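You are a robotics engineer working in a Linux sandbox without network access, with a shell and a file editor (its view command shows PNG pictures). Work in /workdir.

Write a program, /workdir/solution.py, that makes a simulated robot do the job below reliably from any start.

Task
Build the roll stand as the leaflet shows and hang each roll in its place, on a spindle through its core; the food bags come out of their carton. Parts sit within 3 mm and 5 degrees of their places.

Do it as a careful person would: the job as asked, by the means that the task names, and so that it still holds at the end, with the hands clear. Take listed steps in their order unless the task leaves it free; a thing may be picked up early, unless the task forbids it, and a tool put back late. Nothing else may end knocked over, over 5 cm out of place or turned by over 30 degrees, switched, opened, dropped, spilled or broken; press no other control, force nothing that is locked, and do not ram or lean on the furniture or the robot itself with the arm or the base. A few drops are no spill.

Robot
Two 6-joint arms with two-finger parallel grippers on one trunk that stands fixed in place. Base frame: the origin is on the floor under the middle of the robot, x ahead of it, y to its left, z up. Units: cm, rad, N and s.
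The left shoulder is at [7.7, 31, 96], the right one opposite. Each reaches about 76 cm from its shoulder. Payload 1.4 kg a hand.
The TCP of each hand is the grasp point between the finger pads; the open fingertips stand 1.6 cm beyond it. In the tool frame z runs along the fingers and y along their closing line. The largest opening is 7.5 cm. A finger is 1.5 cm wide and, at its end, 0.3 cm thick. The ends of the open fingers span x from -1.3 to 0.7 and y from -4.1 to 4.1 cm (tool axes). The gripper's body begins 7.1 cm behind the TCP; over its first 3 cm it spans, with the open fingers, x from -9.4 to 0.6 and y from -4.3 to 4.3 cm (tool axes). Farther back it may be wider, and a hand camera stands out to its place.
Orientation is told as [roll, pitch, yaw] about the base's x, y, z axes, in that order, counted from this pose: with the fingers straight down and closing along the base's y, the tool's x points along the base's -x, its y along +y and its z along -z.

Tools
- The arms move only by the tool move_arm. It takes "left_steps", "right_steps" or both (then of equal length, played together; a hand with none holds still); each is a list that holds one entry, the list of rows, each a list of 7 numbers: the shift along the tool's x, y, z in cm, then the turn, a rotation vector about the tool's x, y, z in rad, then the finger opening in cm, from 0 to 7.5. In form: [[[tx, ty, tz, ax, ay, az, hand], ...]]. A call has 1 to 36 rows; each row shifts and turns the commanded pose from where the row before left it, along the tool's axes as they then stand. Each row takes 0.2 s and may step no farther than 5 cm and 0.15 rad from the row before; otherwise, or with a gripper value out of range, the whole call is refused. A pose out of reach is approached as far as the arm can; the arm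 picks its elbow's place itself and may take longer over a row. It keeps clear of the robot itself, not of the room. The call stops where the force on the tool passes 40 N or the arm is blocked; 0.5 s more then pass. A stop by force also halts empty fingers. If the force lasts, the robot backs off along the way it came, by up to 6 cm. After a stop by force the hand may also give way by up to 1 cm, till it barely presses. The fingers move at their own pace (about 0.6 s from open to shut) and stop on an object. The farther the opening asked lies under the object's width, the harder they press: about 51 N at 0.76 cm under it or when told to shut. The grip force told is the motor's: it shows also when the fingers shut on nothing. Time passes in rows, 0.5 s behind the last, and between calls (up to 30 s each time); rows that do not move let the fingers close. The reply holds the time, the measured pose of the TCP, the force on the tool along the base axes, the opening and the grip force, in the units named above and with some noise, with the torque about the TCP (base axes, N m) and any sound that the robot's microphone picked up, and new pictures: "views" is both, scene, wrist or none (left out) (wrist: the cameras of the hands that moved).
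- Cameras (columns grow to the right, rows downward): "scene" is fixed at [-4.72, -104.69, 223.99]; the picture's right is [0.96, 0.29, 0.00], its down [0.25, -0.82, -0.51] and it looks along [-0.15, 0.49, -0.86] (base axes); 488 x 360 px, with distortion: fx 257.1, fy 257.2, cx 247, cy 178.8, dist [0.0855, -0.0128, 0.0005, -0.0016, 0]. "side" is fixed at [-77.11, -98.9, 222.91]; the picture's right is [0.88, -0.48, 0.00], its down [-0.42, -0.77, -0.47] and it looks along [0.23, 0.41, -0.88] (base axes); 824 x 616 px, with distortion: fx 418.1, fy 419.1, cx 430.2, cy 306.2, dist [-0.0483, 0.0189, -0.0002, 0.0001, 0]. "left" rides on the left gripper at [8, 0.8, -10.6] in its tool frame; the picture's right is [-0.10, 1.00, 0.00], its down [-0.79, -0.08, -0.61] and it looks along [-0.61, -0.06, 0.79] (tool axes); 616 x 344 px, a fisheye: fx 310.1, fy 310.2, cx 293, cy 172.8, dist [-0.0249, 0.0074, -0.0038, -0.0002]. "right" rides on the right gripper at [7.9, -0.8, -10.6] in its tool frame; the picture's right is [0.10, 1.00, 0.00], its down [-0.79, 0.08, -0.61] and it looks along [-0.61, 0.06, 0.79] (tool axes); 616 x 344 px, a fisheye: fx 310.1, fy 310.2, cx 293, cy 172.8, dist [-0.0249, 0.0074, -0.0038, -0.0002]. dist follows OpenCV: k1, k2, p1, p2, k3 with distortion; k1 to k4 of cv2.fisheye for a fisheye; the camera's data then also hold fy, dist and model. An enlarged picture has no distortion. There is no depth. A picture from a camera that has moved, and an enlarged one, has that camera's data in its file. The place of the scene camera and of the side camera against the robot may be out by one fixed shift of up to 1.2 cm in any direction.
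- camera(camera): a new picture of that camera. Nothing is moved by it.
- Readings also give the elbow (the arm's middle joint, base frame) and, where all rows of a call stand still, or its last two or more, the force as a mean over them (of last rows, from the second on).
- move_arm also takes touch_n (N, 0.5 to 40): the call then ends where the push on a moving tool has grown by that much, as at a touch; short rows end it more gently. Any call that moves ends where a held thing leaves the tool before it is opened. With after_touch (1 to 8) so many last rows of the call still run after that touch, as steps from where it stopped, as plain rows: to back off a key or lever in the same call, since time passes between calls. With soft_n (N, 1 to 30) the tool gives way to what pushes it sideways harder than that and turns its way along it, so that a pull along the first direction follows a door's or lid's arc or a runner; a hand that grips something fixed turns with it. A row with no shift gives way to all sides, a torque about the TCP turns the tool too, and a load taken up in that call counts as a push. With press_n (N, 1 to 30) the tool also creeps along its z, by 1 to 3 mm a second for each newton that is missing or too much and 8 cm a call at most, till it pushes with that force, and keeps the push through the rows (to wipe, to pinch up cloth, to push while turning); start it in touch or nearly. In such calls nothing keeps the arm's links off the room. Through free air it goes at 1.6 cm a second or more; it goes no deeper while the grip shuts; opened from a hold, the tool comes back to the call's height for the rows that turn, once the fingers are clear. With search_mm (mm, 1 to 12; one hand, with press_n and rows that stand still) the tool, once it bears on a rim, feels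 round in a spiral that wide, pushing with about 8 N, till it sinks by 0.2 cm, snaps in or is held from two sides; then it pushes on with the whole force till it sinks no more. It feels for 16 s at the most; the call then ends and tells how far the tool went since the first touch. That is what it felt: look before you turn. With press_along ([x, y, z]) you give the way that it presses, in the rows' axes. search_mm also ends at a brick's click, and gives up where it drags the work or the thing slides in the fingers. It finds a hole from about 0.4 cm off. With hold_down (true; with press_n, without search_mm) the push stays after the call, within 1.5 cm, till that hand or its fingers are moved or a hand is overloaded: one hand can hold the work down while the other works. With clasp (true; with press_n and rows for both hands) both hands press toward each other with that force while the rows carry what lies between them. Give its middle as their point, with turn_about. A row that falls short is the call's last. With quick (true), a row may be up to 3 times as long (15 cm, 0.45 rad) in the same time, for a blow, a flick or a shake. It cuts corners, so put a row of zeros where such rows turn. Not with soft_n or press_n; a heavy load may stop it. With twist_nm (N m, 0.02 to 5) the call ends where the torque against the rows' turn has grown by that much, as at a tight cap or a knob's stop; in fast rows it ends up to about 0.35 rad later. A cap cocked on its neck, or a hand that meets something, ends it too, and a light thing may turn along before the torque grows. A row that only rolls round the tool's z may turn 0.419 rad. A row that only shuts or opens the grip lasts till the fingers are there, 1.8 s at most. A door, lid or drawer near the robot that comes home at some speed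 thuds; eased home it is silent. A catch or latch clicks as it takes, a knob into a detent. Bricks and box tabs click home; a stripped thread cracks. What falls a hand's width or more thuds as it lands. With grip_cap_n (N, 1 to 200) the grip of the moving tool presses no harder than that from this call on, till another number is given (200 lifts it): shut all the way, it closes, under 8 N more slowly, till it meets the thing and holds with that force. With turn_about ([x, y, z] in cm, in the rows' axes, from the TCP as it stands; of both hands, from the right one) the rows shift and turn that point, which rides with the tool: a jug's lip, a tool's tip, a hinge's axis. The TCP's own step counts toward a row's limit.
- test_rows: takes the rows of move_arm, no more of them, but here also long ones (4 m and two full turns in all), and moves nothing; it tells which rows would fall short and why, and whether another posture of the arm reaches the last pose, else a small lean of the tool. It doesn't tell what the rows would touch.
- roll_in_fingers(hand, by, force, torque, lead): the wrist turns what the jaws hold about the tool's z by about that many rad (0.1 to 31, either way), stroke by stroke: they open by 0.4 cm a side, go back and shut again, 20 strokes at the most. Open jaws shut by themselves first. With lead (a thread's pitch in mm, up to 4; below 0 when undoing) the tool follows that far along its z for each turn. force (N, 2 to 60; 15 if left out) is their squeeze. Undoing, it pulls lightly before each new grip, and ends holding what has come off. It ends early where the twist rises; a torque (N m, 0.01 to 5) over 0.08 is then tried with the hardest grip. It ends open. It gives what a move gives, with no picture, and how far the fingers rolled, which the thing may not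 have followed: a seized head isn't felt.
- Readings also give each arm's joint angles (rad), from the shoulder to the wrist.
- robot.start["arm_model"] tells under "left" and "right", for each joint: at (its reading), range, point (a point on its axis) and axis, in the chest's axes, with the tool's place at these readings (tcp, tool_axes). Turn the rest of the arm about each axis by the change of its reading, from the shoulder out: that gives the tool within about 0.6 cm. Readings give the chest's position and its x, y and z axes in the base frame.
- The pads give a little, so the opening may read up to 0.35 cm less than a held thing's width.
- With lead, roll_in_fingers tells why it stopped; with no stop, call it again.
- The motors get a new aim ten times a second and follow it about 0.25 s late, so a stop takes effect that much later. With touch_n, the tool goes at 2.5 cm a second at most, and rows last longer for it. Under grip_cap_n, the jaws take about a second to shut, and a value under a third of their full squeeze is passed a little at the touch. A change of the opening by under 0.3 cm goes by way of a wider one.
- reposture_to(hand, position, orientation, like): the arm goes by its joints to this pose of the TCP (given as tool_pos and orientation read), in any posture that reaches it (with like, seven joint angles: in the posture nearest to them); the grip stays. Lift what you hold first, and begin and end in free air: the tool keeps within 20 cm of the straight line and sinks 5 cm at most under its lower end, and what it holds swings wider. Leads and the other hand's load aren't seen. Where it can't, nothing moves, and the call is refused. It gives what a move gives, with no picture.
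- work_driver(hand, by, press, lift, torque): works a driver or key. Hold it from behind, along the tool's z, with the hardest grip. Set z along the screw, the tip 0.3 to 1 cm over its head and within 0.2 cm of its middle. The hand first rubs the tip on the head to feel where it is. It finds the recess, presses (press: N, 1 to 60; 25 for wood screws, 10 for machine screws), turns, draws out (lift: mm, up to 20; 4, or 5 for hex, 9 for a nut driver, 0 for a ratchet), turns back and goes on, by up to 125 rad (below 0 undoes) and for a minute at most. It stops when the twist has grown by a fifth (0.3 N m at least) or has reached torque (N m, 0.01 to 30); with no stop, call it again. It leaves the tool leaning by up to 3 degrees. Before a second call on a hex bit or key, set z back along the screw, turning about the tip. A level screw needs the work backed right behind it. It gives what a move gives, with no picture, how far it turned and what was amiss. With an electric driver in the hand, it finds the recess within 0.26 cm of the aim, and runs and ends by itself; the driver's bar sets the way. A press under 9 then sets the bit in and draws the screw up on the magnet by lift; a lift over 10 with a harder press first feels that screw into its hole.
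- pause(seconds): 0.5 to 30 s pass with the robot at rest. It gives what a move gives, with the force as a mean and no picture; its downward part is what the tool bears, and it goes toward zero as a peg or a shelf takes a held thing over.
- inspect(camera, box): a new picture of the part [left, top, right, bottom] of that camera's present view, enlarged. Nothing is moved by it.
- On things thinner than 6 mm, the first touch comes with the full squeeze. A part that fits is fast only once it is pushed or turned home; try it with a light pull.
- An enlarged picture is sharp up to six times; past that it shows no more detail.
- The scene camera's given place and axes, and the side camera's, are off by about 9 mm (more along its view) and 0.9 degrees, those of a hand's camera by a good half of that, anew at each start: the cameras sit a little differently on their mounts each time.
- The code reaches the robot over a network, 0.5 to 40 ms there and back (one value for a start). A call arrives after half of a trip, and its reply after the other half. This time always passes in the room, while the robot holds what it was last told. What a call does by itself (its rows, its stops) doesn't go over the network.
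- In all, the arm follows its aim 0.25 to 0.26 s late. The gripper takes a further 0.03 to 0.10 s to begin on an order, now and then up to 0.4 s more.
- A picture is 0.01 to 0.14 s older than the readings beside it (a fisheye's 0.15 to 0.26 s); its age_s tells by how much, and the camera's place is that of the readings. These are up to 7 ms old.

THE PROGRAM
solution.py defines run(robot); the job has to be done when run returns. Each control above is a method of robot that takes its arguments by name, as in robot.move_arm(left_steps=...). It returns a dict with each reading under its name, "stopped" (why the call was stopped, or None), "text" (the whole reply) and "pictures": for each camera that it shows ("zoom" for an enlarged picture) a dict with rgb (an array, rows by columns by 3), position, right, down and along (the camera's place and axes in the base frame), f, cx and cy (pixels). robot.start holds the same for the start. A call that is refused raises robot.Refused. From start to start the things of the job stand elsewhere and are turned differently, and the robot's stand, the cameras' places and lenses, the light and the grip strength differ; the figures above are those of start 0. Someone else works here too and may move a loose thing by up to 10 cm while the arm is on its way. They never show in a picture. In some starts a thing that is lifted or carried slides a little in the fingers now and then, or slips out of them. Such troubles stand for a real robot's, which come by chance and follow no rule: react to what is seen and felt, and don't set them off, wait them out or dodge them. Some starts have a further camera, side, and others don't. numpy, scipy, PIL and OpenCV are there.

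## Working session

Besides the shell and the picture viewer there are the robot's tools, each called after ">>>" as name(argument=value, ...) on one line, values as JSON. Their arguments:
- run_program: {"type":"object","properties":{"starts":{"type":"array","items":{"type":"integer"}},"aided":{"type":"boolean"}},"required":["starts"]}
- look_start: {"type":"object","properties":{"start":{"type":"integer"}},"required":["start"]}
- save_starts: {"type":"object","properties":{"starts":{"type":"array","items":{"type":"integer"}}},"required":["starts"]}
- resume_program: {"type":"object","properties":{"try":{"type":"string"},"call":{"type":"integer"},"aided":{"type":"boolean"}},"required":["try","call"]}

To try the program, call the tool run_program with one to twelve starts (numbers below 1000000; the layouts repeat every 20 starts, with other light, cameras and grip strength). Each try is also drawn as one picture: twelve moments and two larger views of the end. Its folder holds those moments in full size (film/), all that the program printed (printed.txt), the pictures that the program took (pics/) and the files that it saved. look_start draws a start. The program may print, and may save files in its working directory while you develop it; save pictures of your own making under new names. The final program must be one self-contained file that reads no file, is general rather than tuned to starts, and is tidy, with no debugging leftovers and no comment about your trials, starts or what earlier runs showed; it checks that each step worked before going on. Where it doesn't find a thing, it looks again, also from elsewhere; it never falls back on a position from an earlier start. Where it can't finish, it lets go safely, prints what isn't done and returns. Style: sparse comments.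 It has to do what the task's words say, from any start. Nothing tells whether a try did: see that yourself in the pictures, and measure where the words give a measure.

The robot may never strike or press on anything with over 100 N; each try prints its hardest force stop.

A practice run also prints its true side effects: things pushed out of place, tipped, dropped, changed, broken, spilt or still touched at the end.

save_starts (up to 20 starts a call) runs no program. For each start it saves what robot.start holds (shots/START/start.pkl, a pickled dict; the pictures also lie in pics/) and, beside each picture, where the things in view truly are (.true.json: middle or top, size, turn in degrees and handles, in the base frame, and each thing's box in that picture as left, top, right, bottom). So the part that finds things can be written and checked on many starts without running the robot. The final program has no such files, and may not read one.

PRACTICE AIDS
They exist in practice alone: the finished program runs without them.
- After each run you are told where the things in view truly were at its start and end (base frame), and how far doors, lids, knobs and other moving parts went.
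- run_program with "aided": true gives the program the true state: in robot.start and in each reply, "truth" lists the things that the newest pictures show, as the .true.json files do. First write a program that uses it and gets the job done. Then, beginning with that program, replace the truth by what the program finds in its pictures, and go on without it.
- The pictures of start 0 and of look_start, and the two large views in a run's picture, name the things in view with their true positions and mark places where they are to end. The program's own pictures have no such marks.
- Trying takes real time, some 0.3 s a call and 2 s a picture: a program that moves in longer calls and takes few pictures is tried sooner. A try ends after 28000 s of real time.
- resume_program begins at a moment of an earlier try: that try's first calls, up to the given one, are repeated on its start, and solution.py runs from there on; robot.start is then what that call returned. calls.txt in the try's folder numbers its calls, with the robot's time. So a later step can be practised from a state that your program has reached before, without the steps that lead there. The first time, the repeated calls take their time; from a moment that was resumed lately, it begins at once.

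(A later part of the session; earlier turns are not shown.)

```bash
cd /workdir && cat src/f_search.py src/f_sight.py
```

```text
# ---------------------------------------------------------------- searching

CELL, SKY = 0.3, 3000.0
TABLE_X, TABLE_Y = np.arange(-32, 44, CELL), np.arange(-66, 61, CELL)


def ground(x, y):
    """The height of the board or the table, in the board's axes."""
    return np.where((x > BOARD.low[0]) & (abs(y) < BOARD.high[1]), 0, TABLE_Z - BOARD_Z)


def traces(view, parts, colours):
    """At half size: the edges that the parts do not explain, as doubled angles; these colours; the parts' distance."""
    rgb = cv2.resize(view.rgb, None, fx=0.5, fy=0.5, interpolation=cv2.INTER_AREA)
    rays = view.rays(view.grid(2))
    depth, which, _, normal = cast(view.pose, rays.reshape(-1, 3), parts + view.blockers)
    surface = np.float32(2 * which + normal @ (0.2, 0.35, 0.5)).reshape(rgb.shape[:2])
    known = cv2.morphologyEx(surface, cv2.MORPH_GRADIENT, np.ones((3, 3))) > 0.18
    a, b = np.gradient(np.log(rgb + 20), axis=(1, 0))
    edges = np.stack([(a * a - b * b).sum(-1), 2 * (a * b).sum(-1)], -1)
    edges *= ((1 - 0.8 * known) / ((a * a + b * b).sum(-1) + 0.004))[..., None]
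    depth = np.minimum(depth, 999).reshape(surface.shape) * view.shows(rays)
    return np.float32(np.dstack([cv2.GaussianBlur(edges, (0, 0), 0.8), view.akin[::2, ::2, colours].max(-1), depth]))


class Search:
    """Lays a bar of a shape's size on the known things all over the table, and asks the views about each place."""

    STATIONS = np.array([-1.15, -1, -0.85, -0.5, -0.17, 0.17, 0.5, 0.85, 1, 1.15])
    LINES = np.array([(-1, -0.7), (-1, 0), (0, 0), (1, 0), (1, 0.7)])

    def __init__(self, shape, views, parts, board):
        self.shape, self.board = shape, board
        self.views = [(view, traces(view, parts, shape.colours)) for view in views]
        rays = unit(np.column_stack(grid(TABLE_X, TABLE_Y, -SKY)))
        depth = cast(raised(board, SKY), rays, [part for part in parts if part.name not in ("trunk", "wall")])[0]
        self.heights = np.maximum(SKY + rays[:, 2] * depth, -9).reshape(len(TABLE_X), -1)

    def resting(self, spots, size, relief):
        """The bar's poses at these x, y and yaw: it lies on the highest support to each side of its middle."""
        x, y, yaw = spots.T[..., None]
        arms, rows = np.linspace(0.02, 1, 20) * size[0], np.arange(len(spots))
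        back, fore = (sample(relief, np.stack([y + s * np.sin(yaw) - TABLE_Y[0], x + s * np.cos(yaw) - TABLE_X[0]], -1) / CELL)
                      for s in (-arms, arms))
        i = back.argmax(1)
        for _ in range(3):
            j = ((fore - back[rows, i, None]) / (arms + arms[i, None])).argmax(1)
            slopes = (fore[rows, j, None] - back) / (arms[j, None] + arms)
            i = slopes.argmin(1)
        slope = slopes[rows, i]
        return flat_pose(*spots.T[:2], back[rows, i] + slope * arms[i], spots[:, 2]) @ turn(Y, -np.arctan(slope))

    def score(self, places, size):
        total = np.tile(np.float32([0, 0.004, 0.01]), (len(places), len(self.LINES), len(self.STATIONS), 1))
        for view, maps in self.views:
            poses = np.float32(inv(view.pose) @ self.board @ places)
            k = np.flatnonzero(view.shows(poses[:, :3, 3], -40))
            x, y, z, middle = poses[k, :3].transpose(2, 0, 1)
            across = unit(np.cross(x, middle))
            corner = sum(np.sign((across * v).sum(1, keepdims=True)) * half * v for v, half in zip((y, z), size[1:]))
            side = size[1] * across if isinstance(self.shape, Rod) else corner
            lines = middle[:, None] + self.LINES @ np.stack([side, across], 1)
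            points = np.float32(lines[:, :, None] + size[0] * self.STATIONS[:, None] * x[:, None, None])
            uv, far = np.float32(view.pixels(points)), np.linalg.norm(points, axis=-1)
            ex, ey, colour, depth = np.moveaxis(sample(maps, uv / 2 - 0.25), -1, 0)
            u, v = np.moveaxis(unit(np.gradient(uv, axis=2)), -1, 0)
            weight = (depth > far - 1.2) * (35 / np.maximum(far, 25)) ** 3
            total[k] += weight[..., None] * np.stack([ex * (v * v - u * u) - 2 * ey * u * v, colour, np.ones_like(u)], -1)
        edge, colour = np.moveaxis(total[..., :2] / total[..., 2:], -1, 0)
        sides, ends = edge[:, [1, 3], 2:-2].mean(2).min(1), -edge[:, 2, [1, -2]].mean(1)
        inside = colour[:, 2, 2:-2].mean(1)
        outside = 0.75 * colour[:, [0, 4], 2:-2].mean((1, 2)) + 0.25 * colour[:, 2, [0, -1]].mean(1)
        return inside * (1.5 * sides + 0.5 * ends + inside - outside)

    def likely(self, stance, count):
        """The places, in the board's axes, at which the shape in this stance matches the views best."""
        size = abs(apply(stance, self.shape.high - self.shape.low)) / 2
        steps = np.arange(-int(size[2] / CELL), int(size[2] / CELL) + 1) * CELL
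        ball = size[2] ** 2 - steps[:, None] ** 2 - steps ** 2
        relief = np.float32(grey_dilation(self.heights, footprint=ball >= 0, structure=np.sqrt(abs(ball))))
        spots = RANDOM.uniform((-21, -62, 0), (26, 59, np.pi), (120000, 3))
        for keep, step in ((500, 1.0), (250, 0.6), (250, 0.3), (2000, 0.0)):
            scores = np.concatenate([self.score(self.resting(some, size, relief), size)
                                     for some in np.array_split(spots, len(spots) // 2000)])
            order = np.argsort(-scores)
            cells = (spots[order] / (3, 3, 0.15)).round()
            spots = spots[order[np.sort(np.unique(cells, axis=0, return_index=True)[1])]][:keep]
            if step:
                ahead, aside, yaw = RANDOM.normal(size=(3, len(spots), 24)) * step * np.array([2, 0.3, 0.03])[:, None, None]
                c, s = np.cos(spots[:, 2:]), np.sin(spots[:, 2:])
                moves = np.stack([ahead * c - aside * s, ahead * s + aside * c, yaw], -1)
                spots = np.vstack([spots, (spots[:, None] + moves).reshape(-1, 3)])
        places, best = self.resting(spots, size, relief), []
        while len(places) and len(best) < count:
            best.append(places[0])
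            near = inv(places[0]) @ places
            places = places[(abs(near[:, 0, 3]) > 4) | (abs(near[:, 1, 3]) > 1) | (abs(near[:, 0, 0]) < 0.99)]
        flips = turn(Z, [0, np.pi][:1 + (self.shape in (CARTON, PANEL, BASE))])
        return (np.array(best)[:, None] @ flips @ stance @ along(-(self.shape.high + self.shape.low) / 2)).reshape(-1, 4, 4)


# ---------------------------------------------------------------- finding

# How unsure a part's pose is: when it has just been seen, when it may have been nudged, and when it has been found.
SEEN = spread(0.06, 0.06, 0.02, 0.05, 0.05, 0.2)
NUDGED = spread(0.35, 0.3, 0.06, 0.2, 0.2, 1.2)
FOUND = spread(0.9, 0.5, 0.06, 0.2, 0.2, 2.0)
ROLLING = spread(0, 0, 0.1, 0, 0.5, 0)
DROPPED = spread(0, 0, 0.5, 8.0, 2.5, 0)
GRIPPED = spread(0.3, 0.08, 0.3, 0.8, 2.0, 0.7)
REGIONS = [(-20, 14, -58, -34), (-20, 16, -42, -14), (-17, 17, -17, 17), (-17, 17, 14, 44), (-17, 20, 38, 57),
           (12, 36, 0, 44)]
CONTAINERS = {"white": ["carton"], "spindle": list(ROLLS)}


def racked(board):
    """The parts that the board's racks hold."""
    places = [("panel", PANEL, RACK_PANELS, 0.3), ("rail", RAIL, RACK_RAILS, 0.8), ("spindle", SPINDLE, RACK_SPINDLES, 1.8)]
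    return [Part(name, shape, shift(0, y, z), board) for name, shape, ys, z in places for y in ys]


def laid_out(board):
    """The loose things at the places that the board has for them."""
    rolls = [Part(name, shape, shift(0, CRADLES[name], shape.radius), board) for name, shape in ROLLS.items()]
    return [Part("base", BASE, shift(), board), Part("carton", CARTON, shift(0.3, CRADLES["white"]), board)] + rolls[:3]


def rests(part):
    """The places in the board's racks and cradles for a part of this kind."""
    if part.name in ROLLS:
        return shift(0, list(CRADLES.values())[:3], part.shape.radius)
    return np.array([other.place for other in racked(None) + laid_out(None) if other.name == part.name])


def lying(part, cov):
    """A covariance in level axes, told in the axes of a part that may lie on its side."""
    return carried(cov, inv(unspun(part.pose)) @ part.pose)


def unsure(part):
    """How far a part may be from where it was last seen, if it has crept a little."""
    crept = carried(GRIPPED, part.place) if isinstance(part.holder, Hand) else lying(part, NUDGED)
    return crept if part.doubt is None else crept + part.doubt


def loosened(part, cov):
    """A round part has no turn about its axis to find, but may lie a little higher or lower."""
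    if not isinstance(part.shape, Rod):
        return cov
    return (cov + ROLLING) * np.outer([1, 1, 1, 0, 1, 1], [1, 1, 1, 0, 1, 1])


def likeness(part, views, parts):
    """How far the pixels that should show a part have its colour, up to 1. White is told from silver by its light."""
    colours, lights = [np.zeros(1)], [np.zeros(1)]
    for view in views:
        uv = view.grid(4).reshape(-1, 2)
        uv = uv[cast(view.pose, view.rays(uv), [part])[1] == 0]
        uv = uv[cast(view.pose, view.rays(uv), [part] + parts + view.blockers)[1] == 0]
        colours.append(sample(view.colours, uv) @ (AKIN[part.shape.colours].max(0) > 0.55))
        green = view.rgb[view.colours[..., GREEN] > 0.7]
        if len(green) > 500:
            lights.append(sample(view.rgb, uv)[:, 1] / np.percentile(green[:, 1], 70))
    white = np.clip((np.percentile(np.concatenate(lights), 30) - 0.9) / 0.35, 0, 1)
    return min(1, np.concatenate(colours).mean() / 0.5) * {"white": white, "silver": 1 - white}.get(part.name, 1)


class Watcher(Cell):
    """Finds the things, and keeps track of them and of the hands."""

    def __init__(self, robot):
        super().__init__(robot)
        self.recent = []

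    def forget(self, part):
        super().forget(part)
        self.recent = []

    def parts(self):
        return self.still() + self.limbs(*self.hands)

    def named(self, name):
        return [thing for thing in self.things if thing.name == name]

    def shoot(self, *hands, balance=False):
        rows = {hand.name + "_steps": [[[0.0] * 6 + [hand.opening]]] for hand in hands}
        pictures = self.call("move_arm", views="wrist", **rows)["pictures"]
        for hand in hands:
            self.check_hold(hand)
            hand.gains = white_balance(pictures[hand.name]) if balance else hand.gains
        return [View(pictures[hand.name], hand.camera, hand.gains) for hand in hands]

    def look(self, hands, loose=(), views=None):
        """Fits the hands and the loose parts to new pictures; loose tells what is unsure beyond the usual."""
        views = views or self.shoot(*hands)
        wanted, loose = [self.board] + self.things, dict(loose)
        shown = [thing for thing in self.things if thing.doubt is not None and any(
            view.shows(apply(inv(view.pose) @ thing.pose, thing.shape.skin)).any() for view in views)]
        doubts = {thing: loosened(thing, loose.get(thing, thing.doubt)) for thing in shown + list(loose)}
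        fit = Fit(views, self.parts(), wanted, {**{hand: hand.doubt() for hand in hands}, **doubts})
        fit.good = True
        for hand, view in zip(hands, views):
            count, share = fit.support([part for part in wanted if not part.rides(hand)], view)
            if count > 30 and share > 0.5:
                hand.learn(fit.doubt(hand))
            else:
                fit.good = False
        for thing in doubts:
            count, share = fit.support([part for part in self.things if part.rides(thing)])
            if share > 0.5 and count > 15 and (fit.good or thing in loose):
                thing.doubt = fit.doubt(thing) + SEEN
            elif thing not in loose:
                fit.undo(thing)
        return fit

    def recheck(self, hands, doubts, views=None):
        """Looks at parts. Returns the fit if each is about where it was thought to be; wider doubts get a second go."""
        views, movers = views or self.shoot(*hands), [*doubts, *hands]
        before = [mover.place for mover in movers]
        for scale in (1, 9):
            fit = self.look(hands, {part: scale * doubt for part, doubt in doubts.items()}, views)
            if all(fit.shows(part) for part in doubts):
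                return fit
            for mover, place in zip(movers, before):
                mover.place = place
        return None

    def vantage(self, hand, groups, span=(19, 32), margin=3.0, steep=0.5, unlike=(), avoid=()):
        """The tool pose from which this hand's camera sees each group of points best."""
        points = np.vstack(groups)
        share = block_diag(*[np.full((len(group), 1), 1 / len(group)) for group in groups])
        middle, count = points.mean(0), 3000
        bearing = np.arctan2(*(middle - hand.shoulder())[1::-1])
        yaw, tip, lean = RANDOM.uniform((-1.9, -0.6, -0.4), (1.9, 0.6, 0.9), (count, 3)).T
        poses = turn(Z, bearing + yaw) @ turn(X, tip) @ turn(Y, -lean) @ FINGERS_DOWN
        aim = hand.lens.rays(hand.lens.centre + RANDOM.uniform((-190, -125), (190, -10), (count, 2)))
        seen = apply(hand.camera.place, aim * RANDOM.uniform(*span, (count, 1)))
        poses[:, :3, 3] = middle - np.einsum("nij,nj->ni", poses[:, :3, :3], seen)
        q, room = hand.solve(poses)
        keep = (room > 0.06) & (poses[:, 2, 3] > BOARD_Z + margin)
        poses, q = np.concatenate([hand.pose[None], poses[keep]]), np.vstack([hand.q, q[keep]])
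        eyes = poses @ hand.camera.place
        p = apply(inv(eyes), points)
        worth = hand.lens.shows(p, 12) * np.minimum(1.0, span[0] / np.linalg.norm(p, axis=2))
        worth *= np.clip(unit(eyes[:, None, :3, 3] - points)[..., 2] / steep, 0, 1) ** 3
        worth *= in_sight(hand.camera.pose, p.reshape(-1, 3), self.limbs(hand)).reshape(worth.shape)
        toil = 0.002 * np.linalg.norm((q - hand.q) * JOINT_LEVERS, axis=1)
        for eye in unlike:
            toil += 0.6 * np.exp(-np.linalg.norm(eyes[:, :3, 3] - eye[:3, 3], axis=1) / 10)

        def merit(k):
            return np.log(worth[k] @ share + 0.02).mean(-1) - toil[k]

        order = []
        for some in np.array_split(np.argsort(-merit(np.arange(len(q)))), len(q) // 150 + 1):
            if len(order) < 50:
                some = some[self.gaps(hand, q[some], parts=self.limbs(self.other(hand)) + list(avoid), far=4.5) > 4]
                order += list(some[self.gaps(hand, q[some], parts=self.still(), far=margin + 0.5) > margin])
        if not order:
            raise Trouble(f"the {hand.name} camera has no place to look from")
        order = order[:70]
        screens = self.still() + self.limbs(self.other(hand))
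        for k in order:
            worth[k] *= in_sight(eyes[k], p[k], screens)
        return poses[order[np.argmax(merit(order))]]

    def watch(self, hand, groups, **options):
        goal = self.vantage(hand, groups, **options)
        if apart(goal, hand.pose) > 0.1:
            self.go(hand, goal)

    def patch(self, x0, x1, y0, y1):
        """Points over a part of the table, given in the board's axes."""
        x, y = grid(np.linspace(x0, x1, 5), np.linspace(y0, y1, 6))
        return apply(self.board.pose, np.c_[x, y, np.full(len(x), 3.0)])

    def calibrate(self, hand, view):
        """Finds how the camera sits on its mount, from the outline of the fingers. Tells whether it did."""
        marks = outline(view, hand.body, hand.fingers)
        points = apply(inv(view.pose), marks["point"])
        out = 2.5 * marks["normal"] * marks["lit"][:, None]
        light = np.log(view.rgb.mean(-1) + 8)

        def contrast(d):
            uv = view.pixels(points - d[:, None])
            return np.tanh(sample(light, uv + out) - sample(light, uv - out)).mean(1)

        hand.camera.place = hand.camera.place @ along(climb(contrast, [1.8] * 3))
        uv = outline(view, hand.body, hand.fingers)["uv"]
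        (left, top), (right, bottom) = np.clip([uv.min(0) - 12, uv.max(0) + 12], 0, view.size).astype(int).tolist()
        views = [view]
        for side in ([left, top, (left + right) // 2, bottom], [(left + right) // 2, top, right, bottom]):
            zoom = self.robot.inspect(camera=hand.name, box=side)["pictures"]["zoom"]
            views.append(View(zoom, hand.camera, hand.gains))
        fit = Fit(views, hand.body, hand.fingers, {hand.camera: spread(0.15, 0.15, 0.3, 0.1, 0.1, 0.4)})
        return fit.support(hand.fingers)[1] > 0.65

    def sight_board(self, hand, view, guess, widths):
        """Roughly where the board lies and how the camera is tilted, by the colours; and how well they match."""
        eye, uv = view.pose, view.grid(9).reshape(-1, 2)
        rays = view.rays(uv)
        keep = np.isinf(cast(eye, rays, self.limbs(*self.hands))[0]) & (rays @ eye[2, :3] < -0.25) & (rays[:, 2] > 0.5)
        rays, seen = rays[keep], sample(view.colours, uv[keep]).argmax(1)
        ahead = eye[:3, :3] @ unit(np.array([0, -0.3, 1]))
        pivot = along(eye[:3, 3] + ahead * (BOARD_Z - eye[2, 3]) / ahead[2])
        nominal = Part("board", BOARD, shift())
        fixed = [nominal, Part("leaflet", LEAFLET, shift())] + racked(nominal)
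        spots = np.column_stack(grid(np.arange(-30, 50, 0.8), np.arange(-80, 80, 0.8), 0.0))

        def chances(source, scene):
            colour = cast(along(source), unit(spots - source), scene)[2].reshape(100, 200)
            return (AKIN / AKIN.sum(1, keepdims=True))[np.where(colour == OTHER, GREY, colour)]

        def score(d):
            camera = inv(nudge(pivot, d) @ inv(pivot) @ guess) @ eye
            slant = rays @ np.swapaxes(camera[:, :3, :3], 1, 2)
            ground = camera[:, None, :2, 3] - slant[..., :2] / slant[..., 2:] * camera[:, None, 2:3, 3]
            cell = np.clip(((ground - spots[0, :2]) / 0.8).round(), 0, (99, 199)).astype(int)
            return odds[cell[..., 0], cell[..., 1], seen].mean(1)

        for blur, widths in ((2.5, [*widths[:2], 0.1, 0.01, 0.01, widths[2]]), (1.2, [4, 4, 2.5, 0.1, 0.1, 0.1]),
                             (0.7, [2, 2, 1.5, 0.05, 0.05, 0.05])):
            bare, full = (chances((inv(guess) @ eye)[:3, 3], scene) for scene in (fixed, fixed + laid_out(nominal)))
            loose = cv2.GaussianBlur(np.maximum(full - bare, 0), (0, 0), 4)
            chance = cv2.GaussianBlur(bare, (0, 0), blur) * (1 - loose.sum(-1, keepdims=True)) + loose
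            odds = np.log(chance + 0.02)
            best = climb(score, widths)
            merit, guess = score(best[None])[0], nudge(pivot, best) @ inv(pivot) @ guess
        level = nudge(along(eye[:3, 3]), np.r_[0, 0, 0, np.cross(guess[:3, 2], Z)]) @ along(-eye[:3, 3])
        board = flat_pose(*(level @ guess)[:2, 3], BOARD_Z, heading(level @ guess))
        return board, board @ inv(guess) @ eye, merit

    def take_bearings(self, hand, first):
        """Calibrates a camera and ties its hand to the board. The first hand also fixes the board's place."""
        self.jaws(hand, 6.0)
        tried, calibrated = [], False
        for _ in range(5):
            strip = [self.patch(-17, 14, y, y + 30) for y in (-45, -15, 15)]
            self.watch(hand, strip, span=(36, 48), margin=7.0, steep=0.7, unlike=tried)
            view, = self.shoot(hand, balance=True)
            calibrated = calibrated or self.calibrate(hand, view)
            board, eye, _ = self.sight_board(hand, view, self.board.pose, (6, 6, 0.12))
            self.board.place = board if first else self.board.place
            before, prior = (hand.mean, hand.cov), hand.doubt()
            hand.place = self.board.pose @ inv(board) @ eye @ inv(hand.camera.place)
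            hand.learn(0.25 * prior)
            fit = self.look([hand], views=[view])
            tried.append(view.pose)
            if calibrated and fit.good and fit.support([self.board] + self.things)[1] > 0.65:
                return view.frozen(self.limbs(*self.hands))
            hand.mean, hand.cov = before
        raise Trouble(f"the {hand.name} camera does not find the board")

    def candidates(self, part, views):
        """Likely places with their doubts, which are wider for a part that lies on other things."""
        search = Search(part.shape, views, self.still(), self.board.pose)
        for stance in turn(X, [0, np.pi / 2, -np.pi / 2][:3 if part.shape in (PANEL, RAIL) else 1]):
            for place in search.likely(stance, 5):
                low = apply(place, part.shape.skin)[:, 2].min() < ground(*place[:2, 3]) + 0.2
                yield place, FOUND + DROPPED * (not low or abs(place[2, 0]) > 0.01)

    def family(self, part):
        """A part and what is fixed in it."""
        return [part] + [thing for thing in self.things + self.missing if thing.holder is part and thing.doubt is None]

    def try_place(self, part, views, doubt):
        """Fits a part to frozen views, and tells how well it shows there, up to about 1."""
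        family, worth = self.family(part), {}
        others = [other for other in self.still() if other not in family]
        for view in views:
            p = apply(inv(view.pose) @ part.pose, part.shape.skin[::3])
            worth[view] = (view.shows(p) * in_sight(view.pose, p, others + view.blockers) / np.linalg.norm(p, axis=1)).mean()
        views = [view for view in sorted(views, key=worth.get)[-3:] if worth[view] > 0.3 * max(worth.values())]
        if not views:
            return 0.0
        doubts = {part: loosened(part, doubt), **{view.camera: spread(*[0.05] * 3, *[0.1] * 3) for view in views}}
        fit = Fit(views, others + family, family, doubts)
        for view in views:
            fit.undo(view.camera)
        (count, share), (ends, end_share) = (fit.support(family, across=a, clear=0.2) for a in (False, True))
        part.doubt = fit.doubt(part) + 4 * SEEN
        merit = 0.7 * share * min(1, count / 30) + 0.3 * end_share * min(1, ends / 8)
        return merit * (0.5 + 0.5 * likeness(part, views, others + family[1:]))

    def plausible(self, part):
        """Whether a part rests on something, and does not run through another thing."""
        skin = apply(part.pose, part.shape.skin)[None]
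        solid = [thing for thing in self.things if thing.name not in CONTAINERS.get(part.name, ())]
        return clearance(skin, solid)[0] > -0.45 and clearance(skin, self.fixtures + self.things)[0] < 0.8

    def detect(self, part, views, guesses):
        """Looks for a missing part in these views, first at the guessed places. Tells whether it is there.

        A faint likeness counts only when much of the table has been seen.
        """
        least = np.interp(len(views), (2, 8), (0.8, 0.6))
        holder, tries = part.holder, [(least, part.place, part.doubt)]
        part.holder = self.board
        for group in ([(place, FOUND) for place in guesses], self.candidates(part, views)):
            for part.place, doubt in group:
                merit = self.try_place(part, views, lying(part, doubt))
                tries.append((merit * self.plausible(part), part.place, part.doubt))
                if tries[-1][0] > 0.9:
                    break
            if best_of(tries)[0] > 0.8:
                break
        merit, part.place, part.doubt = best_of(tries)
        part.holder = self.board if merit > least else holder
        return merit > least

    def relocate(self, part, views, bias):
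        """Searches these views for a part that has pivoted in the fingers or has slid along itself."""
        views = [view.frozen([limb for limb in self.limbs(*self.hands) if not limb.rides(part)]) for view in views]
        searches = [grid(0, np.arange(-10, 10.1, 2))]
        if part.holder in self.hands:
            searches.insert(0, grid(np.radians(np.arange(-63, 64, 7)), 0))
        for pivots, slides in searches:
            start, doubt, tries = part.place, 5 * unsure(part), [(0.45, part.place, part.doubt)]
            for pivot, slide in zip(pivots, slides):
                part.place = turn(Y, pivot) @ start @ shift(slide)
                merit = self.try_place(part, views, doubt) + bias * (pivot == slide == 0)
                tries.append((merit, part.place, part.doubt))
            _, part.place, part.doubt = best_of(tries)

    def scan(self, region):
        """Adds a view of this part of the table to the recent ones."""
        patch = self.patch(*region)
        hand = min(self.hands, key=lambda h: np.linalg.norm(patch.mean(0) - h.shoulder()) + 25 * bool(h.held))
        if not hand.held:
            self.jaws(hand, OPEN)
        self.make_room(hand, (along(patch.mean(0) + 15 * Z) @ FINGERS_DOWN)[None])
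        self.watch(hand, [patch], span=(28, 44), margin=5.0, steep=0.85, unlike=[view.pose for view in self.recent])
        fit = self.look([hand])
        if fit.good:
            self.recent = self.recent[-11:] + [fit.views[0].frozen(self.limbs(*self.hands))]

    def find(self, part, guesses):
        """Looks for a missing part in the recent views, then from one place after another, outward from the first guess."""
        x, y = np.clip(guesses[0][:2, 3], (-6, -48), (12, 44))
        regions = sorted(REGIONS, key=lambda r: abs(np.mean(r[2:]) - y))
        for region in [(x - 16, x + 16, y - 13, y + 13)] * 2 + regions[:2] + regions + [None]:
            if self.recent and self.detect(part, self.recent, guesses):
                family = self.family(part)
                self.things += family
                self.missing = [thing for thing in self.missing if thing not in family]
                return True
            if region:
                self.scan(region)
        return False

    def find_board(self):
        guess = flat_pose(47, 0, BOARD_Z, 0)
        sights = [self.sight_board(hand, hand.lens, guess, (22, 28, 0.25)) for hand in self.hands]
        self.board.place = max(sights, key=lambda sight: sight[2])[0]
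        self.things = racked(self.board)
        self.recent = [self.take_bearings(self.left, True), self.take_bearings(self.right, False)]

    def place_trunk(self):
        """The room's axes are tied to the board; this puts the robot's body where the shoulders are in them."""
        left, right = self.left.shoulder(), self.right.shoulder()
        middle = (left + right - self.left.chain.points[0] - self.right.chain.points[0]) / 2
        self.trunk.place = flat_pose(*middle[:2], 0, np.arctan2(right[0] - left[0], left[1] - right[1]))
```

```bash
cd /workdir && cat src/g_skills.py src/h_job.py
```

```text
# ---------------------------------------------------------------- handling

TOUCH = 22
SQUEEZE = {"carton": 14, **dict.fromkeys(ROLLS, 35)}
LEANS = np.arange(-0.2, 0.91, 0.1)
EDGEWAYS = (-np.pi / 2, np.pi / 2)
NO_WAY = -np.inf, None


def grips(xs, zs, leans, spins=0.0, best=(0.0, 0.2), weights=(0.06, 0.6)):
    """Tool poses across a part, in its axes, and what each costs for straying from the best x and lean.

    Both count forward, away from the hand's camera.
    """
    x, z, lean, flip, spin = grid(xs, zs, leans, (0, np.pi), spins)
    poses = turn(X, spin) @ turn(Z, flip) @ shift(x, 0, z) @ turn(Y, -lean) @ FINGERS_DOWN
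    cost = weights[0] * abs(x - best[0]) + weights[1] * abs(lean - best[1]) + 0.4 * (z - z.min()) + 0.6 * abs(spin)
    return poses, cost


def usual_grips(part):
    if part.shape is PANEL:
        poses, cost = grips((-10.3, -6.5, -5.6, -4.7, -1.2, 0, 1.2, 4.7, 5.6), 0, LEANS, best=(1.5, 0.3), weights=(0.08, 0.6))
        return shift(z=panel_top(poses[:, 0, 3]) - 2.4) @ poses, cost
    if part.shape is RAIL:
        faces = grips(np.arange(-9, 9.1, 1.5), 2.1, LEANS)
        edges = grips(np.arange(-1.2, 1.3, 0.3), 0.2, (-0.1, 0, 0.1, 0.2), EDGEWAYS, best=(0, 0))
        return np.vstack([faces[0], shift(z=1.6) @ edges[0]]), np.r_[faces[1], edges[1] - 0.8]
    if part.shape is CARTON:
        return grips(np.arange(-4, 4.1, 1), 3.4, LEANS, best=(-2, 0.2))
    if part.shape is SPINDLE:
        return grips(np.arange(-4, 4.1, 2), (0.4, 1.15), LEANS, (-0.4, 0, 0.4))
    return grips(np.arange(-8, 8.1, 1), 0.3, LEANS[:10], (-0.4, 0, 0.4), best=(-3, 0.4), weights=(0.1, 0.8))


def girth(part, grasps):
    """The part's width between the pads."""
    edgeways = (abs(grasps[..., 2, 1]) > 0.7) & (not isinstance(part.shape, Rod))
    return np.where(edgeways, part.shape.high[2], 2 * part.shape.high[1])


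def backed(grasps, distance):
    """Grips drawn straight off the part."""
    away = unit(np.cross(grasps[..., :3, 1], X))
    away *= -np.sign((away * grasps[..., :3, 2]).sum(-1, keepdims=True))
    return along(away * np.asarray(distance)[..., None]) @ grasps


def ends_of(part):
    """Points on each end of a part."""
    skin = part.shape.skin
    return [apply(part.pose, skin[side * skin[:, 0] > 0.6 * part.shape.high[0]][::3]) for side in (-1, 1)]


class Worker(Watcher):
    """Picks things up, passes them from hand to hand and puts them down."""

    def around(self, part):
        return [other for other in self.still() if not other.rides(part)]

    def ease(self, hand, part, places, grasps):
        """How well the hand gets at the part with each grip at each place: 1 is well, 0 is only just."""
        places, grasps = np.broadcast_arrays(places, grasps)
        tools = places @ grasps
        ease = np.minimum(hand.reaches(tools, raised(tools, 8.0), places @ backed(grasps, 5)) / 0.14, 1)
        k = ease > 0
        if k.any():
            fingers = apply(tools[k], finger_skin(np.minimum(girth(part, grasps[k]) + 0.7, OPEN)))
            ease[k] = np.minimum(ease[k], (clearance(fingers, self.around(part), far=0.5) + 0.15) / 0.6)
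            k = ease > 0
        if k.any():
            ease[k] = np.minimum(ease[k], self.gaps(hand, hand.solve(tools[k])[0], BODY_SKIN, self.around(part), 1.8) / 1.8)
        return ease

    def serves(self, hand, goals):
        """Whether the grip on the held part will do at these stages."""
        return all(self.ease(hand, hand.held, stage, inv(hand.held.place)).max() > 0 for stage in goals)

    def rate(self, hand, part, options, stages, enough=1):
        """The merit of each grip, up to 2; at least the best few are worked out. At each stage one pose has to serve."""
        grasps, cost = options
        room = np.min([np.ones(len(cost))] + [hand.reaches(stage[:, None] @ grasps).max(0) for stage in stages], axis=0)
        hope = np.where(room > 0.04, 2 * np.minimum(room / 0.14, 1) - cost, -np.inf)
        order = np.argsort(-hope)[:np.isfinite(hope).sum()]
        merit = np.full(len(cost), -np.inf)
        for some in (order[k:k + 30] for k in range(0, len(order), 30)):
            if (merit > hope[some[0]]).sum() >= enough:
                break
            ease = np.minimum(clearance(apply(grasps[some], BODY_SKIN), [Part("", part.shape, shift())], far=1.4) - 0.2, 1)
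            for stage in stages:
                k = ease > 0.3
                ease[k] = np.minimum(ease[k], self.ease(hand, part, stage[:, None], grasps[some[k]]).max(0))
            merit[some] = np.where(ease > 0.3, 2 * ease - cost[some], -np.inf)
        return merit

    def choose(self, hand, part, options, stages):
        """The merit of the best grip, and that grip."""
        merit = self.rate(hand, part, options, stages)
        return merit.max(), options[0][merit.argmax()]

    def sight(self, hands, part):
        """Tells whether a part shows where it was thought to be, or slid or pivoted from there."""
        views, watched = self.shoot(*hands), [part] + [part.holder] * (part.holder in self.things)

        def support():
            fit = self.recheck(hands, {thing: unsure(thing) for thing in watched}, views)
            return fit and fit.support([part])[0] >= 25 and fit.support([part], across=True)

        ends = support()
        if ends and ends[0] >= 5 and ends[1] > 0.7:
            return True
        place, doubt = part.place, part.doubt
        self.relocate(part, views, 0.16 if ends and ends[0] < 5 else 0.05)
        if apart(place, part.place, 10) > 1.0 and support():
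            return True
        part.place, part.doubt = place, doubt
        return bool(ends)

    def seek(self, hand, part):
        """Looks at a part with this hand's camera from one place after another. Returns which look showed it, or 0."""
        eyes, hands = [], [hand] + [self.other(hand)] * part.rides(self.other(hand))
        for attempt in range(1, 5):
            if self.sight(hands, part):
                return attempt
            eyes.append(hand.camera.pose)
            if attempt < 4:
                self.watch(hand, ends_of(part), span=(24, 36), steep=0.25 if len(hands) > 1 else 0.8, unlike=eyes)
        return 0

    def opening_for(self, hand, part, grasp):
        """The opening that leaves the fingers as far from the part as from its neighbours."""
        plays = np.r_[0.7, np.arange(1.0, 3.6, 0.5)]
        openings = np.minimum(girth(part, grasp) + plays, OPEN)
        others = self.around(part) + [p for p in self.limbs(self.other(hand)) if not p.rides(part)]
        return openings[np.argmax(np.minimum(plays / 2, clearance(apply(part.pose @ grasp, finger_skin(openings)), others)))]

    def take(self, hand, part, grasp):
        """Looks at the part from just off it, comes in and shuts the fingers on it."""
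        def off(distance):
            return part.pose @ backed(grasp, distance)

        self.jaws(hand, OPEN)
        gaps = np.arange(2.0, 12.0, 0.5)
        free = clearance(apply(off(gaps), finger_skin(OPEN)), self.still()) > 1.3
        gap = gaps[np.argmax(free & (clearance(apply(off(gaps), finger_skin(0.0)), [part]) > 1.3))]
        self.go(hand, off(gap + 1))
        self.settle(hand, off(gap), 0.5)
        expected, seen = part.pose, self.seek(hand, part)
        if not seen and part.holder not in self.hands:
            self.forget(part.holder if part.holder.shape is CARTON else part)
        if not seen or apart(expected, part.pose, 10) > 2.0:
            raise Trouble(f"the {part.name} is not where it was")
        if apart(hand.pose, off(gap), 10) > 1.2:
            self.go(hand, off(gap))
            self.look([hand], {part: 4 * SEEN})
        opening, width = self.opening_for(hand, part, grasp), girth(part, grasp)
        self.jaws(hand, opening)
        self.settle(hand, off(gap - 0.8), 0.25)
        if self.slide(hand, off(0.15), touch_n=TOUCH):
            self.slide(hand, off(gap))
            raise Trouble(f"the fingers met something on their way to the {part.name}")
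        self.settle(hand, off(0), 0.2, 5, way=(off(0) - off(1))[:3, 3])
        self.jaws(hand, 0, grip_cap_n=SQUEEZE.get(part.name, 200))
        if abs(hand.width + 0.1 - width) > 0.3 + 0.06 * width:
            self.jaws(hand, opening)
            self.slide(hand, off(gap))
            raise Trouble(f"the fingers did not close on the {part.name}")
        grasp = nudge(grasp, offset(grasp, inv(part.pose) @ hand.pose) * (1, 0, 1, 0, 1, 0))
        part.home = part.place if part.home is None else part.home
        part.holder, part.place, part.doubt = hand, inv(grasp), SEEN
        hand.held, hand.girth, self.recent = part, width, []

    def lift(self, hand):
        """Raises the held part till it is free."""
        part, heights = hand.held, np.arange(2.5, 9.0, 0.5)
        free = clearance(apply(raised(part.pose, heights), part.shape.skin), self.still()) > 1.5
        if self.slide(hand, raised(hand.pose, heights[np.argmax(free)] + 0.5), touch_n=30):
            raise Trouble(f"the {part.name} is caught")

    def let_go(self, hand, holder):
        """Opens the fingers and draws them off the part, which stays with this holder."""
        part, hand.held, self.recent = hand.held, None, []
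        grasp = inv(part.pose) @ hand.pose
        self.relax(hand)
        part.put(part.pose, holder)
        self.jaws(hand, self.opening_for(hand, part, grasp), grip_cap_n=200)
        poses = part.pose @ backed(grasp, np.arange(1.5, 9.0, 0.5))
        gaps = clearance(apply(poses, finger_skin(0.0)), self.still() + self.limbs(self.other(hand)), far=1.5)
        if self.slide(hand, poses[np.argmax(np.where(hand.reaches(poses) > -0.02, gaps, -9))], touch_n=TOUCH):
            raise Trouble(f"the {hand.name} hand is caught at the {part.name}")

    def carrying(self, hand, pose):
        """The tool pose that brings the held part to this pose."""
        return pose @ inv(hand.held.pose) @ hand.pose

    def put_down(self, hand, places):
        """Sets the held part down at the handiest of these places. If it has pivoted, being set down rights it."""
        part = hand.held
        pivots = np.radians([0, -12, 12, -24, 24, -36, 36, -48, 48])
        skins = apply(self.board.pose @ raised(places, 0.6), part.shape.skin)
        free = clearance(skins, [thing for thing in self.things if not thing.rides(hand)], far=0.5)
        ease = self.ease(hand, part, self.board.pose @ places[:, None], inv(turn(Y, pivots) @ part.place))
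        k, n = np.unravel_index(np.argmax(ease + 4 * free[:, None] - 1.5 * abs(pivots)), ease.shape)
        pose, pivot = self.board.pose @ places[k], turn(Y, pivots[n])
        self.go(hand, raised(pose @ inv(pivot @ part.place), 3.5 + 22 * abs(np.sin(pivots[n]))))
        self.look([hand], {part: 0.25 * unsure(part)})
        part.place = pivot @ part.place
        self.slide(hand, self.carrying(hand, raised(pose, 1.5)), pace=0.8, free=not n)
        if not n:
            self.settle(hand, self.carrying(hand, raised(pose, 1.0)), 0.25)
        self.slide(hand, self.carrying(hand, raised(pose, -0.1)), free=False, touch_n=TOUCH)
        self.let_go(hand, self.board)
        part.place, part.doubt = places[k], unsure(part)
        if isinstance(part.shape, Rod):
            self.reframe(part, unspun(part.pose))

    def put_back(self, hand):
        """Sets the held part down in a rack or a cradle; the carton goes where it stood."""
        part = hand.held
        if part.shape is CARTON:
            return self.put_down(hand, part.home[None])
        x, flip, spin = grid((0, -3, 3), (0, np.pi), np.linspace(-np.pi, np.pi, 21) if isinstance(part.shape, Rod) else 0)
        return self.put_down(hand, (rests(part)[:, None] @ shift(x) @ turn(Z, flip) @ turn(X, spin)).reshape(-1, 4, 4))

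    def meeting(self, first, second, merit):
        """A level frame in the air in which two hands can work together and which of their ways suits it, or None.

        Each of first and second is a hand with its tool poses in the frame's axes: a row of them for each way.
        """
        count = 40000
        x, y, z, yaw, spin = RANDOM.uniform((26, -22, 86, -np.pi, -1.5), (54, 24, 108, np.pi, 1.5), (count, 5)).T
        frames, way = flat_pose(x, y, z, yaw) @ turn(X, spin), RANDOM.integers(len(merit), size=count)
        k, room, toil = np.arange(count), np.full(count, 0.25), 0.05 * z + 0.15 * self.overhang(frames)
        for hand, poses in (first, second):
            for step in range(poses.shape[1]):
                tools = frames[k] @ poses[way[k], step]
                q, left = hand.solve(tools)
                room[k] = np.minimum(room[k], left)
                travel = np.linalg.norm((q - hand.q) * JOINT_LEVERS, axis=1)
                toil[k] += (0.003 * travel + 0.5 * tools[:, 2, 2] + 0.1 * self.overhang(tools)) / poses.shape[1]
                k = k[room[k] > 0.08]
        (hand, poses), (other, others) = first, second
        for i in k[np.argsort(toil[k] - merit[way[k]] - 5 * room[k])][:600]:
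            ghost = hand.ghost(frames[i] @ poses[way[i], 0])
            q, others_q = hand.solve(frames[i] @ poses[way[i]])[0], other.solve(frames[i] @ others[way[i]])[0]
            if (self.gaps(other, others_q, BODY_SKIN, ghost, 2.0).min() > 1.8 and all(
                    self.gaps(*arm, parts=self.still(), far=4.5).min() > 4 for arm in ((hand, q), (other, others_q)))):
                return frames[i], way[i]
        return None

    def plan_hand_over(self, giver, gives, takes):
        """From rated grips of both hands, the best way to pass a part: its merit, the two grips and the meeting pose."""
        pairs = np.column_stack(grid(*(np.flatnonzero(np.isfinite(merit)) for _, merit in (gives, takes))))
        if not len(pairs):
            return None
        i, j = RANDOM.permutation(pairs)[:1500].T
        gripper = [Part("", p.shape, shift(y=side * 1.5)) for p, side in zip(giver.body, (-1, 1, 0, 0))]
        skin = np.vstack([finger_skin(OPEN), BODY_SKIN])[::2]
        gap = clearance(apply(inv(gives[0][i]) @ takes[0][j], skin), gripper, far=3.0)
        merit = np.where(gap > 1.5, 0.5 * (gives[1][i] - 2) + takes[1][j] + 0.4 * (gap - 3), -np.inf)
        k = np.argsort(-merit)[:min(np.isfinite(merit).sum(), 200)]
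        gives, takes = gives[0][i[k]], takes[0][j[k]]
        found = len(k) and self.meeting((giver, backed(gives[:, None], (0, 4))),
                                        (self.other(giver), backed(takes[:, None], (0, 7))), merit[k])
        return (merit[k[found[1]]] - 0.4, gives[found[1]], takes[found[1]], found[0]) if found else None

    def plan_passing(self, first, part, takes, and_back):
        """The merit and the steps of passing a part on from this hand, and perhaps back, into one of these rated grips."""
        options, second, last = usual_grips(part), self.other(first), []
        if second.held or first.held not in (part, None):
            return NO_WAY
        if and_back:
            way = self.plan_hand_over(second, (options[0], self.rate(second, part, options, [], np.inf)), takes)
            if not way:
                return NO_WAY
            takes, last = (way[1][None], np.array(way[:1])), [(first, *way[2:])]
        if first.held:
            gives = inv(part.place)[None], np.full(1, 2.0)
        else:
            gives = options[0], self.rate(first, part, options, [part.pose[None]], np.inf)
        way = self.plan_hand_over(first, gives, takes)
        return (way[0], [(first, way[1], None)] * (not first.held) + [(second, *way[2:])] + last) if way else NO_WAY

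    def plan(self, part, options, goals, takers):
        """The best way to get a part into one of these hands with a grip that serves at the goals: merit and steps."""
        if part.holder in takers and self.serves(part.holder, goals):
            return 2.0, []
        ways = [NO_WAY]
        for hand in takers:
            if not hand.held and part.holder not in self.hands:
                merit, grasp = self.choose(hand, part, options, [part.pose[None], *goals])
                ways.append((merit, [(hand, grasp, None)]))
        if best_of(ways)[0] < 0.2:
            takes = {hand: (options[0], self.rate(hand, part, options, goals, np.inf)) for hand in takers}
            ways += [self.plan_passing(self.other(hand), part, takes[hand], False) for hand in takers]
            for hand in takers * 3:
                if best_of(ways)[0] < -0.6 and (part.shape is not PANEL or part.holder is hand):
                    ways.append(self.plan_passing(hand, part, takes[hand], True))
        return best_of(ways) if np.isfinite(best_of(ways)[0]) else NO_WAY

    def fetch(self, part, steps):
        """Each step is a hand, its grip, and where the other hand is to offer the part if that has it."""
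        if steps is None:
            raise Trouble(f"no hand can bring the {part.name} to its place")
        for hand, grasp, pose in steps:
            giver = self.other(hand)
            if pose is None:
                self.take(hand, part, grasp)
                self.lift(hand)
            else:
                self.go(giver, self.carrying(giver, pose))
                self.take(hand, part, grasp)
                self.let_go(giver, hand)
        return part.holder


# ---------------------------------------------------------------- the stand

class Slot:
    """A place in the stand, with the poses in the base's axes in which a part fills it, and the parts now in it."""

    def __init__(self, label, name, places):
        self.label, self.name, self.places = label, name, places
        self.parts, self.redone = {}, 0


class Seat(Slot):
    """The part's ends, at the lever from its middle, meet the joint at the entry's height; it is clear at the depth."""

    def __init__(self, label, name, places, lever, entry, depth):
        super().__init__(label, name, places)
        self.lever, self.entry, self.depth = lever, entry, depth

    def tilted(self, first, second, x=0.0, first_y=0.0, second_y=0.0):
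        """Poses beside the seated one, from the heights and sideways shifts of the part's -x end and +x end."""
        return (shift(x, (first_y + second_y) / 2, (first + second) / 2)
                @ turn(Z, (second_y - first_y) / (2 * self.lever)) @ turn(Y, (first - second) / (2 * self.lever)))

    def way_in(self):
        """One end feels its way in with a sideways sweep, then the other."""
        t = np.linspace(0, 1, 121)
        first = self.entry + np.interp(t, (0, 0.15, 0.5, 0.7), (0.45, -0.4, -0.55, -0.7))
        second = self.entry + np.interp(t, (0, 0.15, 0.5, 0.7, 1), (1.5, 0.65, 0.5, -0.4, -0.6))
        early, late = (np.interp(t, (a, a + 0.05, a + 0.15, a + 0.35), (0, 1, 1, 0)) for a in (0.13, 0.65))
        sweep = 0.4 * np.sin(2 * np.pi * t / 0.15)
        if self.name == "panel":
            x = np.interp(t, (0.4, 0.55, 1), (0.45, -0.15, 0))
        else:
            x = 0.35 * (early + 0.5 * late) * np.sin(2 * np.pi * t / 0.1)
        return self.tilted(first, second, x, early * sweep, (early + late) * sweep)


ACROSS = turn(Z, [np.pi / 2, -np.pi / 2])
IN_PLACE = spread(0.35, 0.15, 0.25, 0.4, 0.8, 0.7)


def misfit(part, place):
    """How far a part of the stand is from its place, along itself or at its ends across; 1 is what is allowed."""
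    ends = apply(inv(place) @ part.place, [(-GROOVE_Y, 0, 0), (GROOVE_Y, 0, 0)])
    lengthwise, across = {"panel": (0.35, 0.4), "rail": (0.35, 0.4), "spindle": (0.23, 0.55)}.get(part.name, (0.23, 0.8))
    return max(abs(ends[:, 0].mean()) / lengthwise, abs(ends[:, 1:]).max() / across)


class Builder(Worker):
    """Puts the stand together."""

    def __init__(self, robot):
        super().__init__(robot)
        self.grooves = [Seat(f"{side} panel", "panel", shift(0, [y], FLOOR), 14, 1.0, 1.0)
                        for side, y in (("right", -GROOVE_Y), ("left", GROOVE_Y))]
        self.notches = [Seat(f"{end} rail", "rail", shift(x, 0, FLOOR + z - NOTCH) @ ACROSS, GROOVE_Y, NOTCH, 3.4)
                        for end, x, z in zip(("rear", "front"), (RAIL_X, -RAIL_X), RAIL_SEATS[::-1])]
        self.slots, self.base = self.grooves + self.notches, None

    def slot_of(self, part):
        return next((slot for slot in self.slots if part in slot.parts), None)

    def vacate(self, slot):
        if slot:
            for part in slot.parts:
                part.doubt = unsure(part)
            slot.parts = {}

    def forget(self, part):
        self.vacate(self.slot_of(part))
        super().forget(part)

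    def take(self, hand, part, grasp):
        super().take(hand, part, grasp)
        self.vacate(self.slot_of(part))

    def audit(self, slot, hands):
        """Looks whether a slot's parts sit in their places. If they do not, the slot is to be filled anew."""
        doubts, eyes, shown = {**dict.fromkeys(slot.parts, IN_PLACE), self.base: NUDGED}, [], False
        for hand in hands + hands[:1] + [None]:
            if self.recheck(hands, doubts):
                shown, worst = True, max(misfit(*item) for item in slot.parts.items())
                if worst < 1 + 0.25 * slot.redone:
                    for part, place in slot.parts.items():
                        part.place = place @ shift(offset(place, part.place)[0] * (part.shape is not RAIL))
                        part.doubt = None
                    return
            if hand:
                eyes.append(hand.camera.pose)
                ends = sorted(ends_of(next(iter(slot.parts))), key=lambda end: np.linalg.norm(end[0] - hand.shoulder()))
                self.watch(hand, ends[:1], span=(20, 30), steep=0.7, unlike=eyes)
        slot.redone += 1
        for part in list(slot.parts) * (not shown):
            self.forget(part)
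        self.vacate(slot)
        raise Trouble(f"the {slot.label} does not sit in its place")

    def align(self, hand, place, within, doubts):
        """Holds the part at this pose in the base's axes, as both cameras see it."""
        part = hand.held
        for _ in range(3):
            self.settle(hand, self.carrying(hand, self.base.pose @ place), within, 14)
            if not self.recheck([hand, self.other(hand)], doubts):
                raise Trouble(f"the {part.name} does not show over its place")
            if apart(part.pose, self.base.pose @ place, 14) < 2 * within:
                return

    def insert(self, hand, seat):
        part, observer, way = hand.held, self.other(hand), seat.way_in()
        place = seat.places[self.ease(hand, part, self.base.pose @ seat.places, inv(part.place)).argmax()]
        self.go(hand, self.carrying(hand, self.base.pose @ raised(place, seat.depth + 3)))
        x, z = grid((10.5, 12, 13.5), (-1, 1, 3))
        mouth = np.c_[x, 0 * x, z + seat.entry]
        self.watch(observer, [apply(self.base.pose @ place, mouth * (side, 1, 1) + (0, y, 0))
                              for side in (-1, 1) for y in (-0.6, 0.6)], span=(22, 36), steep=0.35,
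                   avoid=hand.ghost(self.carrying(hand, self.base.pose @ place)))
        doubts = {part: unsure(part), self.base: NUDGED}
        for aside in (0, 0.1, -0.1, 0.25, -0.25):
            aim = place @ shift(y=aside)
            self.align(hand, raised(aim @ way[0], seat.depth - seat.entry + 1.5), 0.5, doubts)
            self.align(hand, raised(aim @ way[0], seat.depth - seat.entry), 0.2, {part: 0.25 * doubts[part], self.base: 4 * SEEN})
            if self.enter(hand, seat, aim, doubts):
                self.let_go(hand, self.base)
                part.place, seat.parts = place, {part: place}
                return self.audit(seat, [observer, hand])
            self.slide(hand, raised(hand.pose, seat.depth + 1))
        raise Trouble(f"the {seat.label} does not go in")

    def enter(self, hand, seat, place, doubts):
        """Works the held part into its seat, and tells whether it is home."""
        part, hands = hand.held, [hand, self.other(hand)]

        def height():
            self.recheck(hands, doubts)
            miss = offset(self.base.pose @ place, part.pose)
            return miss[2] + seat.lever * abs(miss[4]) if np.hypot(*miss[:2]) < 0.7 else np.inf

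        self.slide(hand, *self.carrying(hand, self.base.pose @ place @ seat.way_in()), pace=0.22, free=False)
        if height() > seat.entry - 0.15:
            return False
        for push in (0.5, 1.2):
            t = np.linspace(0, 1, 25)
            z = np.interp(t, (0, 0.7), (seat.entry - 0.6, -push))
            way = seat.tilted(z, z, 0, *[0.15 * np.sin(4 * np.pi * t)] * 2)
            self.slide(hand, *self.carrying(hand, self.base.pose @ place @ way), pace=0.3, free=False)
            if height() < 0.35:
                return True
        return False

    def fill(self, seat, relay=None):
        """Fills a seat. If no hand gets a part there, the relay seat is filled and the other hand takes it from there."""
        parts = [part for part in self.named(seat.name) if self.slot_of(part) in (None, relay)]
        ways = [(*NO_WAY, None)]
        for part in [part for part in parts if part.holder in self.hands] or sorted(parts, key=lambda p: bool(self.slot_of(p))):
            ways.append((*self.plan(part, usual_grips(part), [self.base.pose @ seat.places], self.hands), part))
            if ways[-1][0] > 1.2:
                break
        merit, steps, part = best_of(ways)
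        if relay and not relay.parts and merit < 0.5:
            return self.fill(relay)
        if steps is None:
            raise Trouble(f"no hand can bring the {seat.label} to its place")
        self.insert(self.fetch(part, steps), seat)
```

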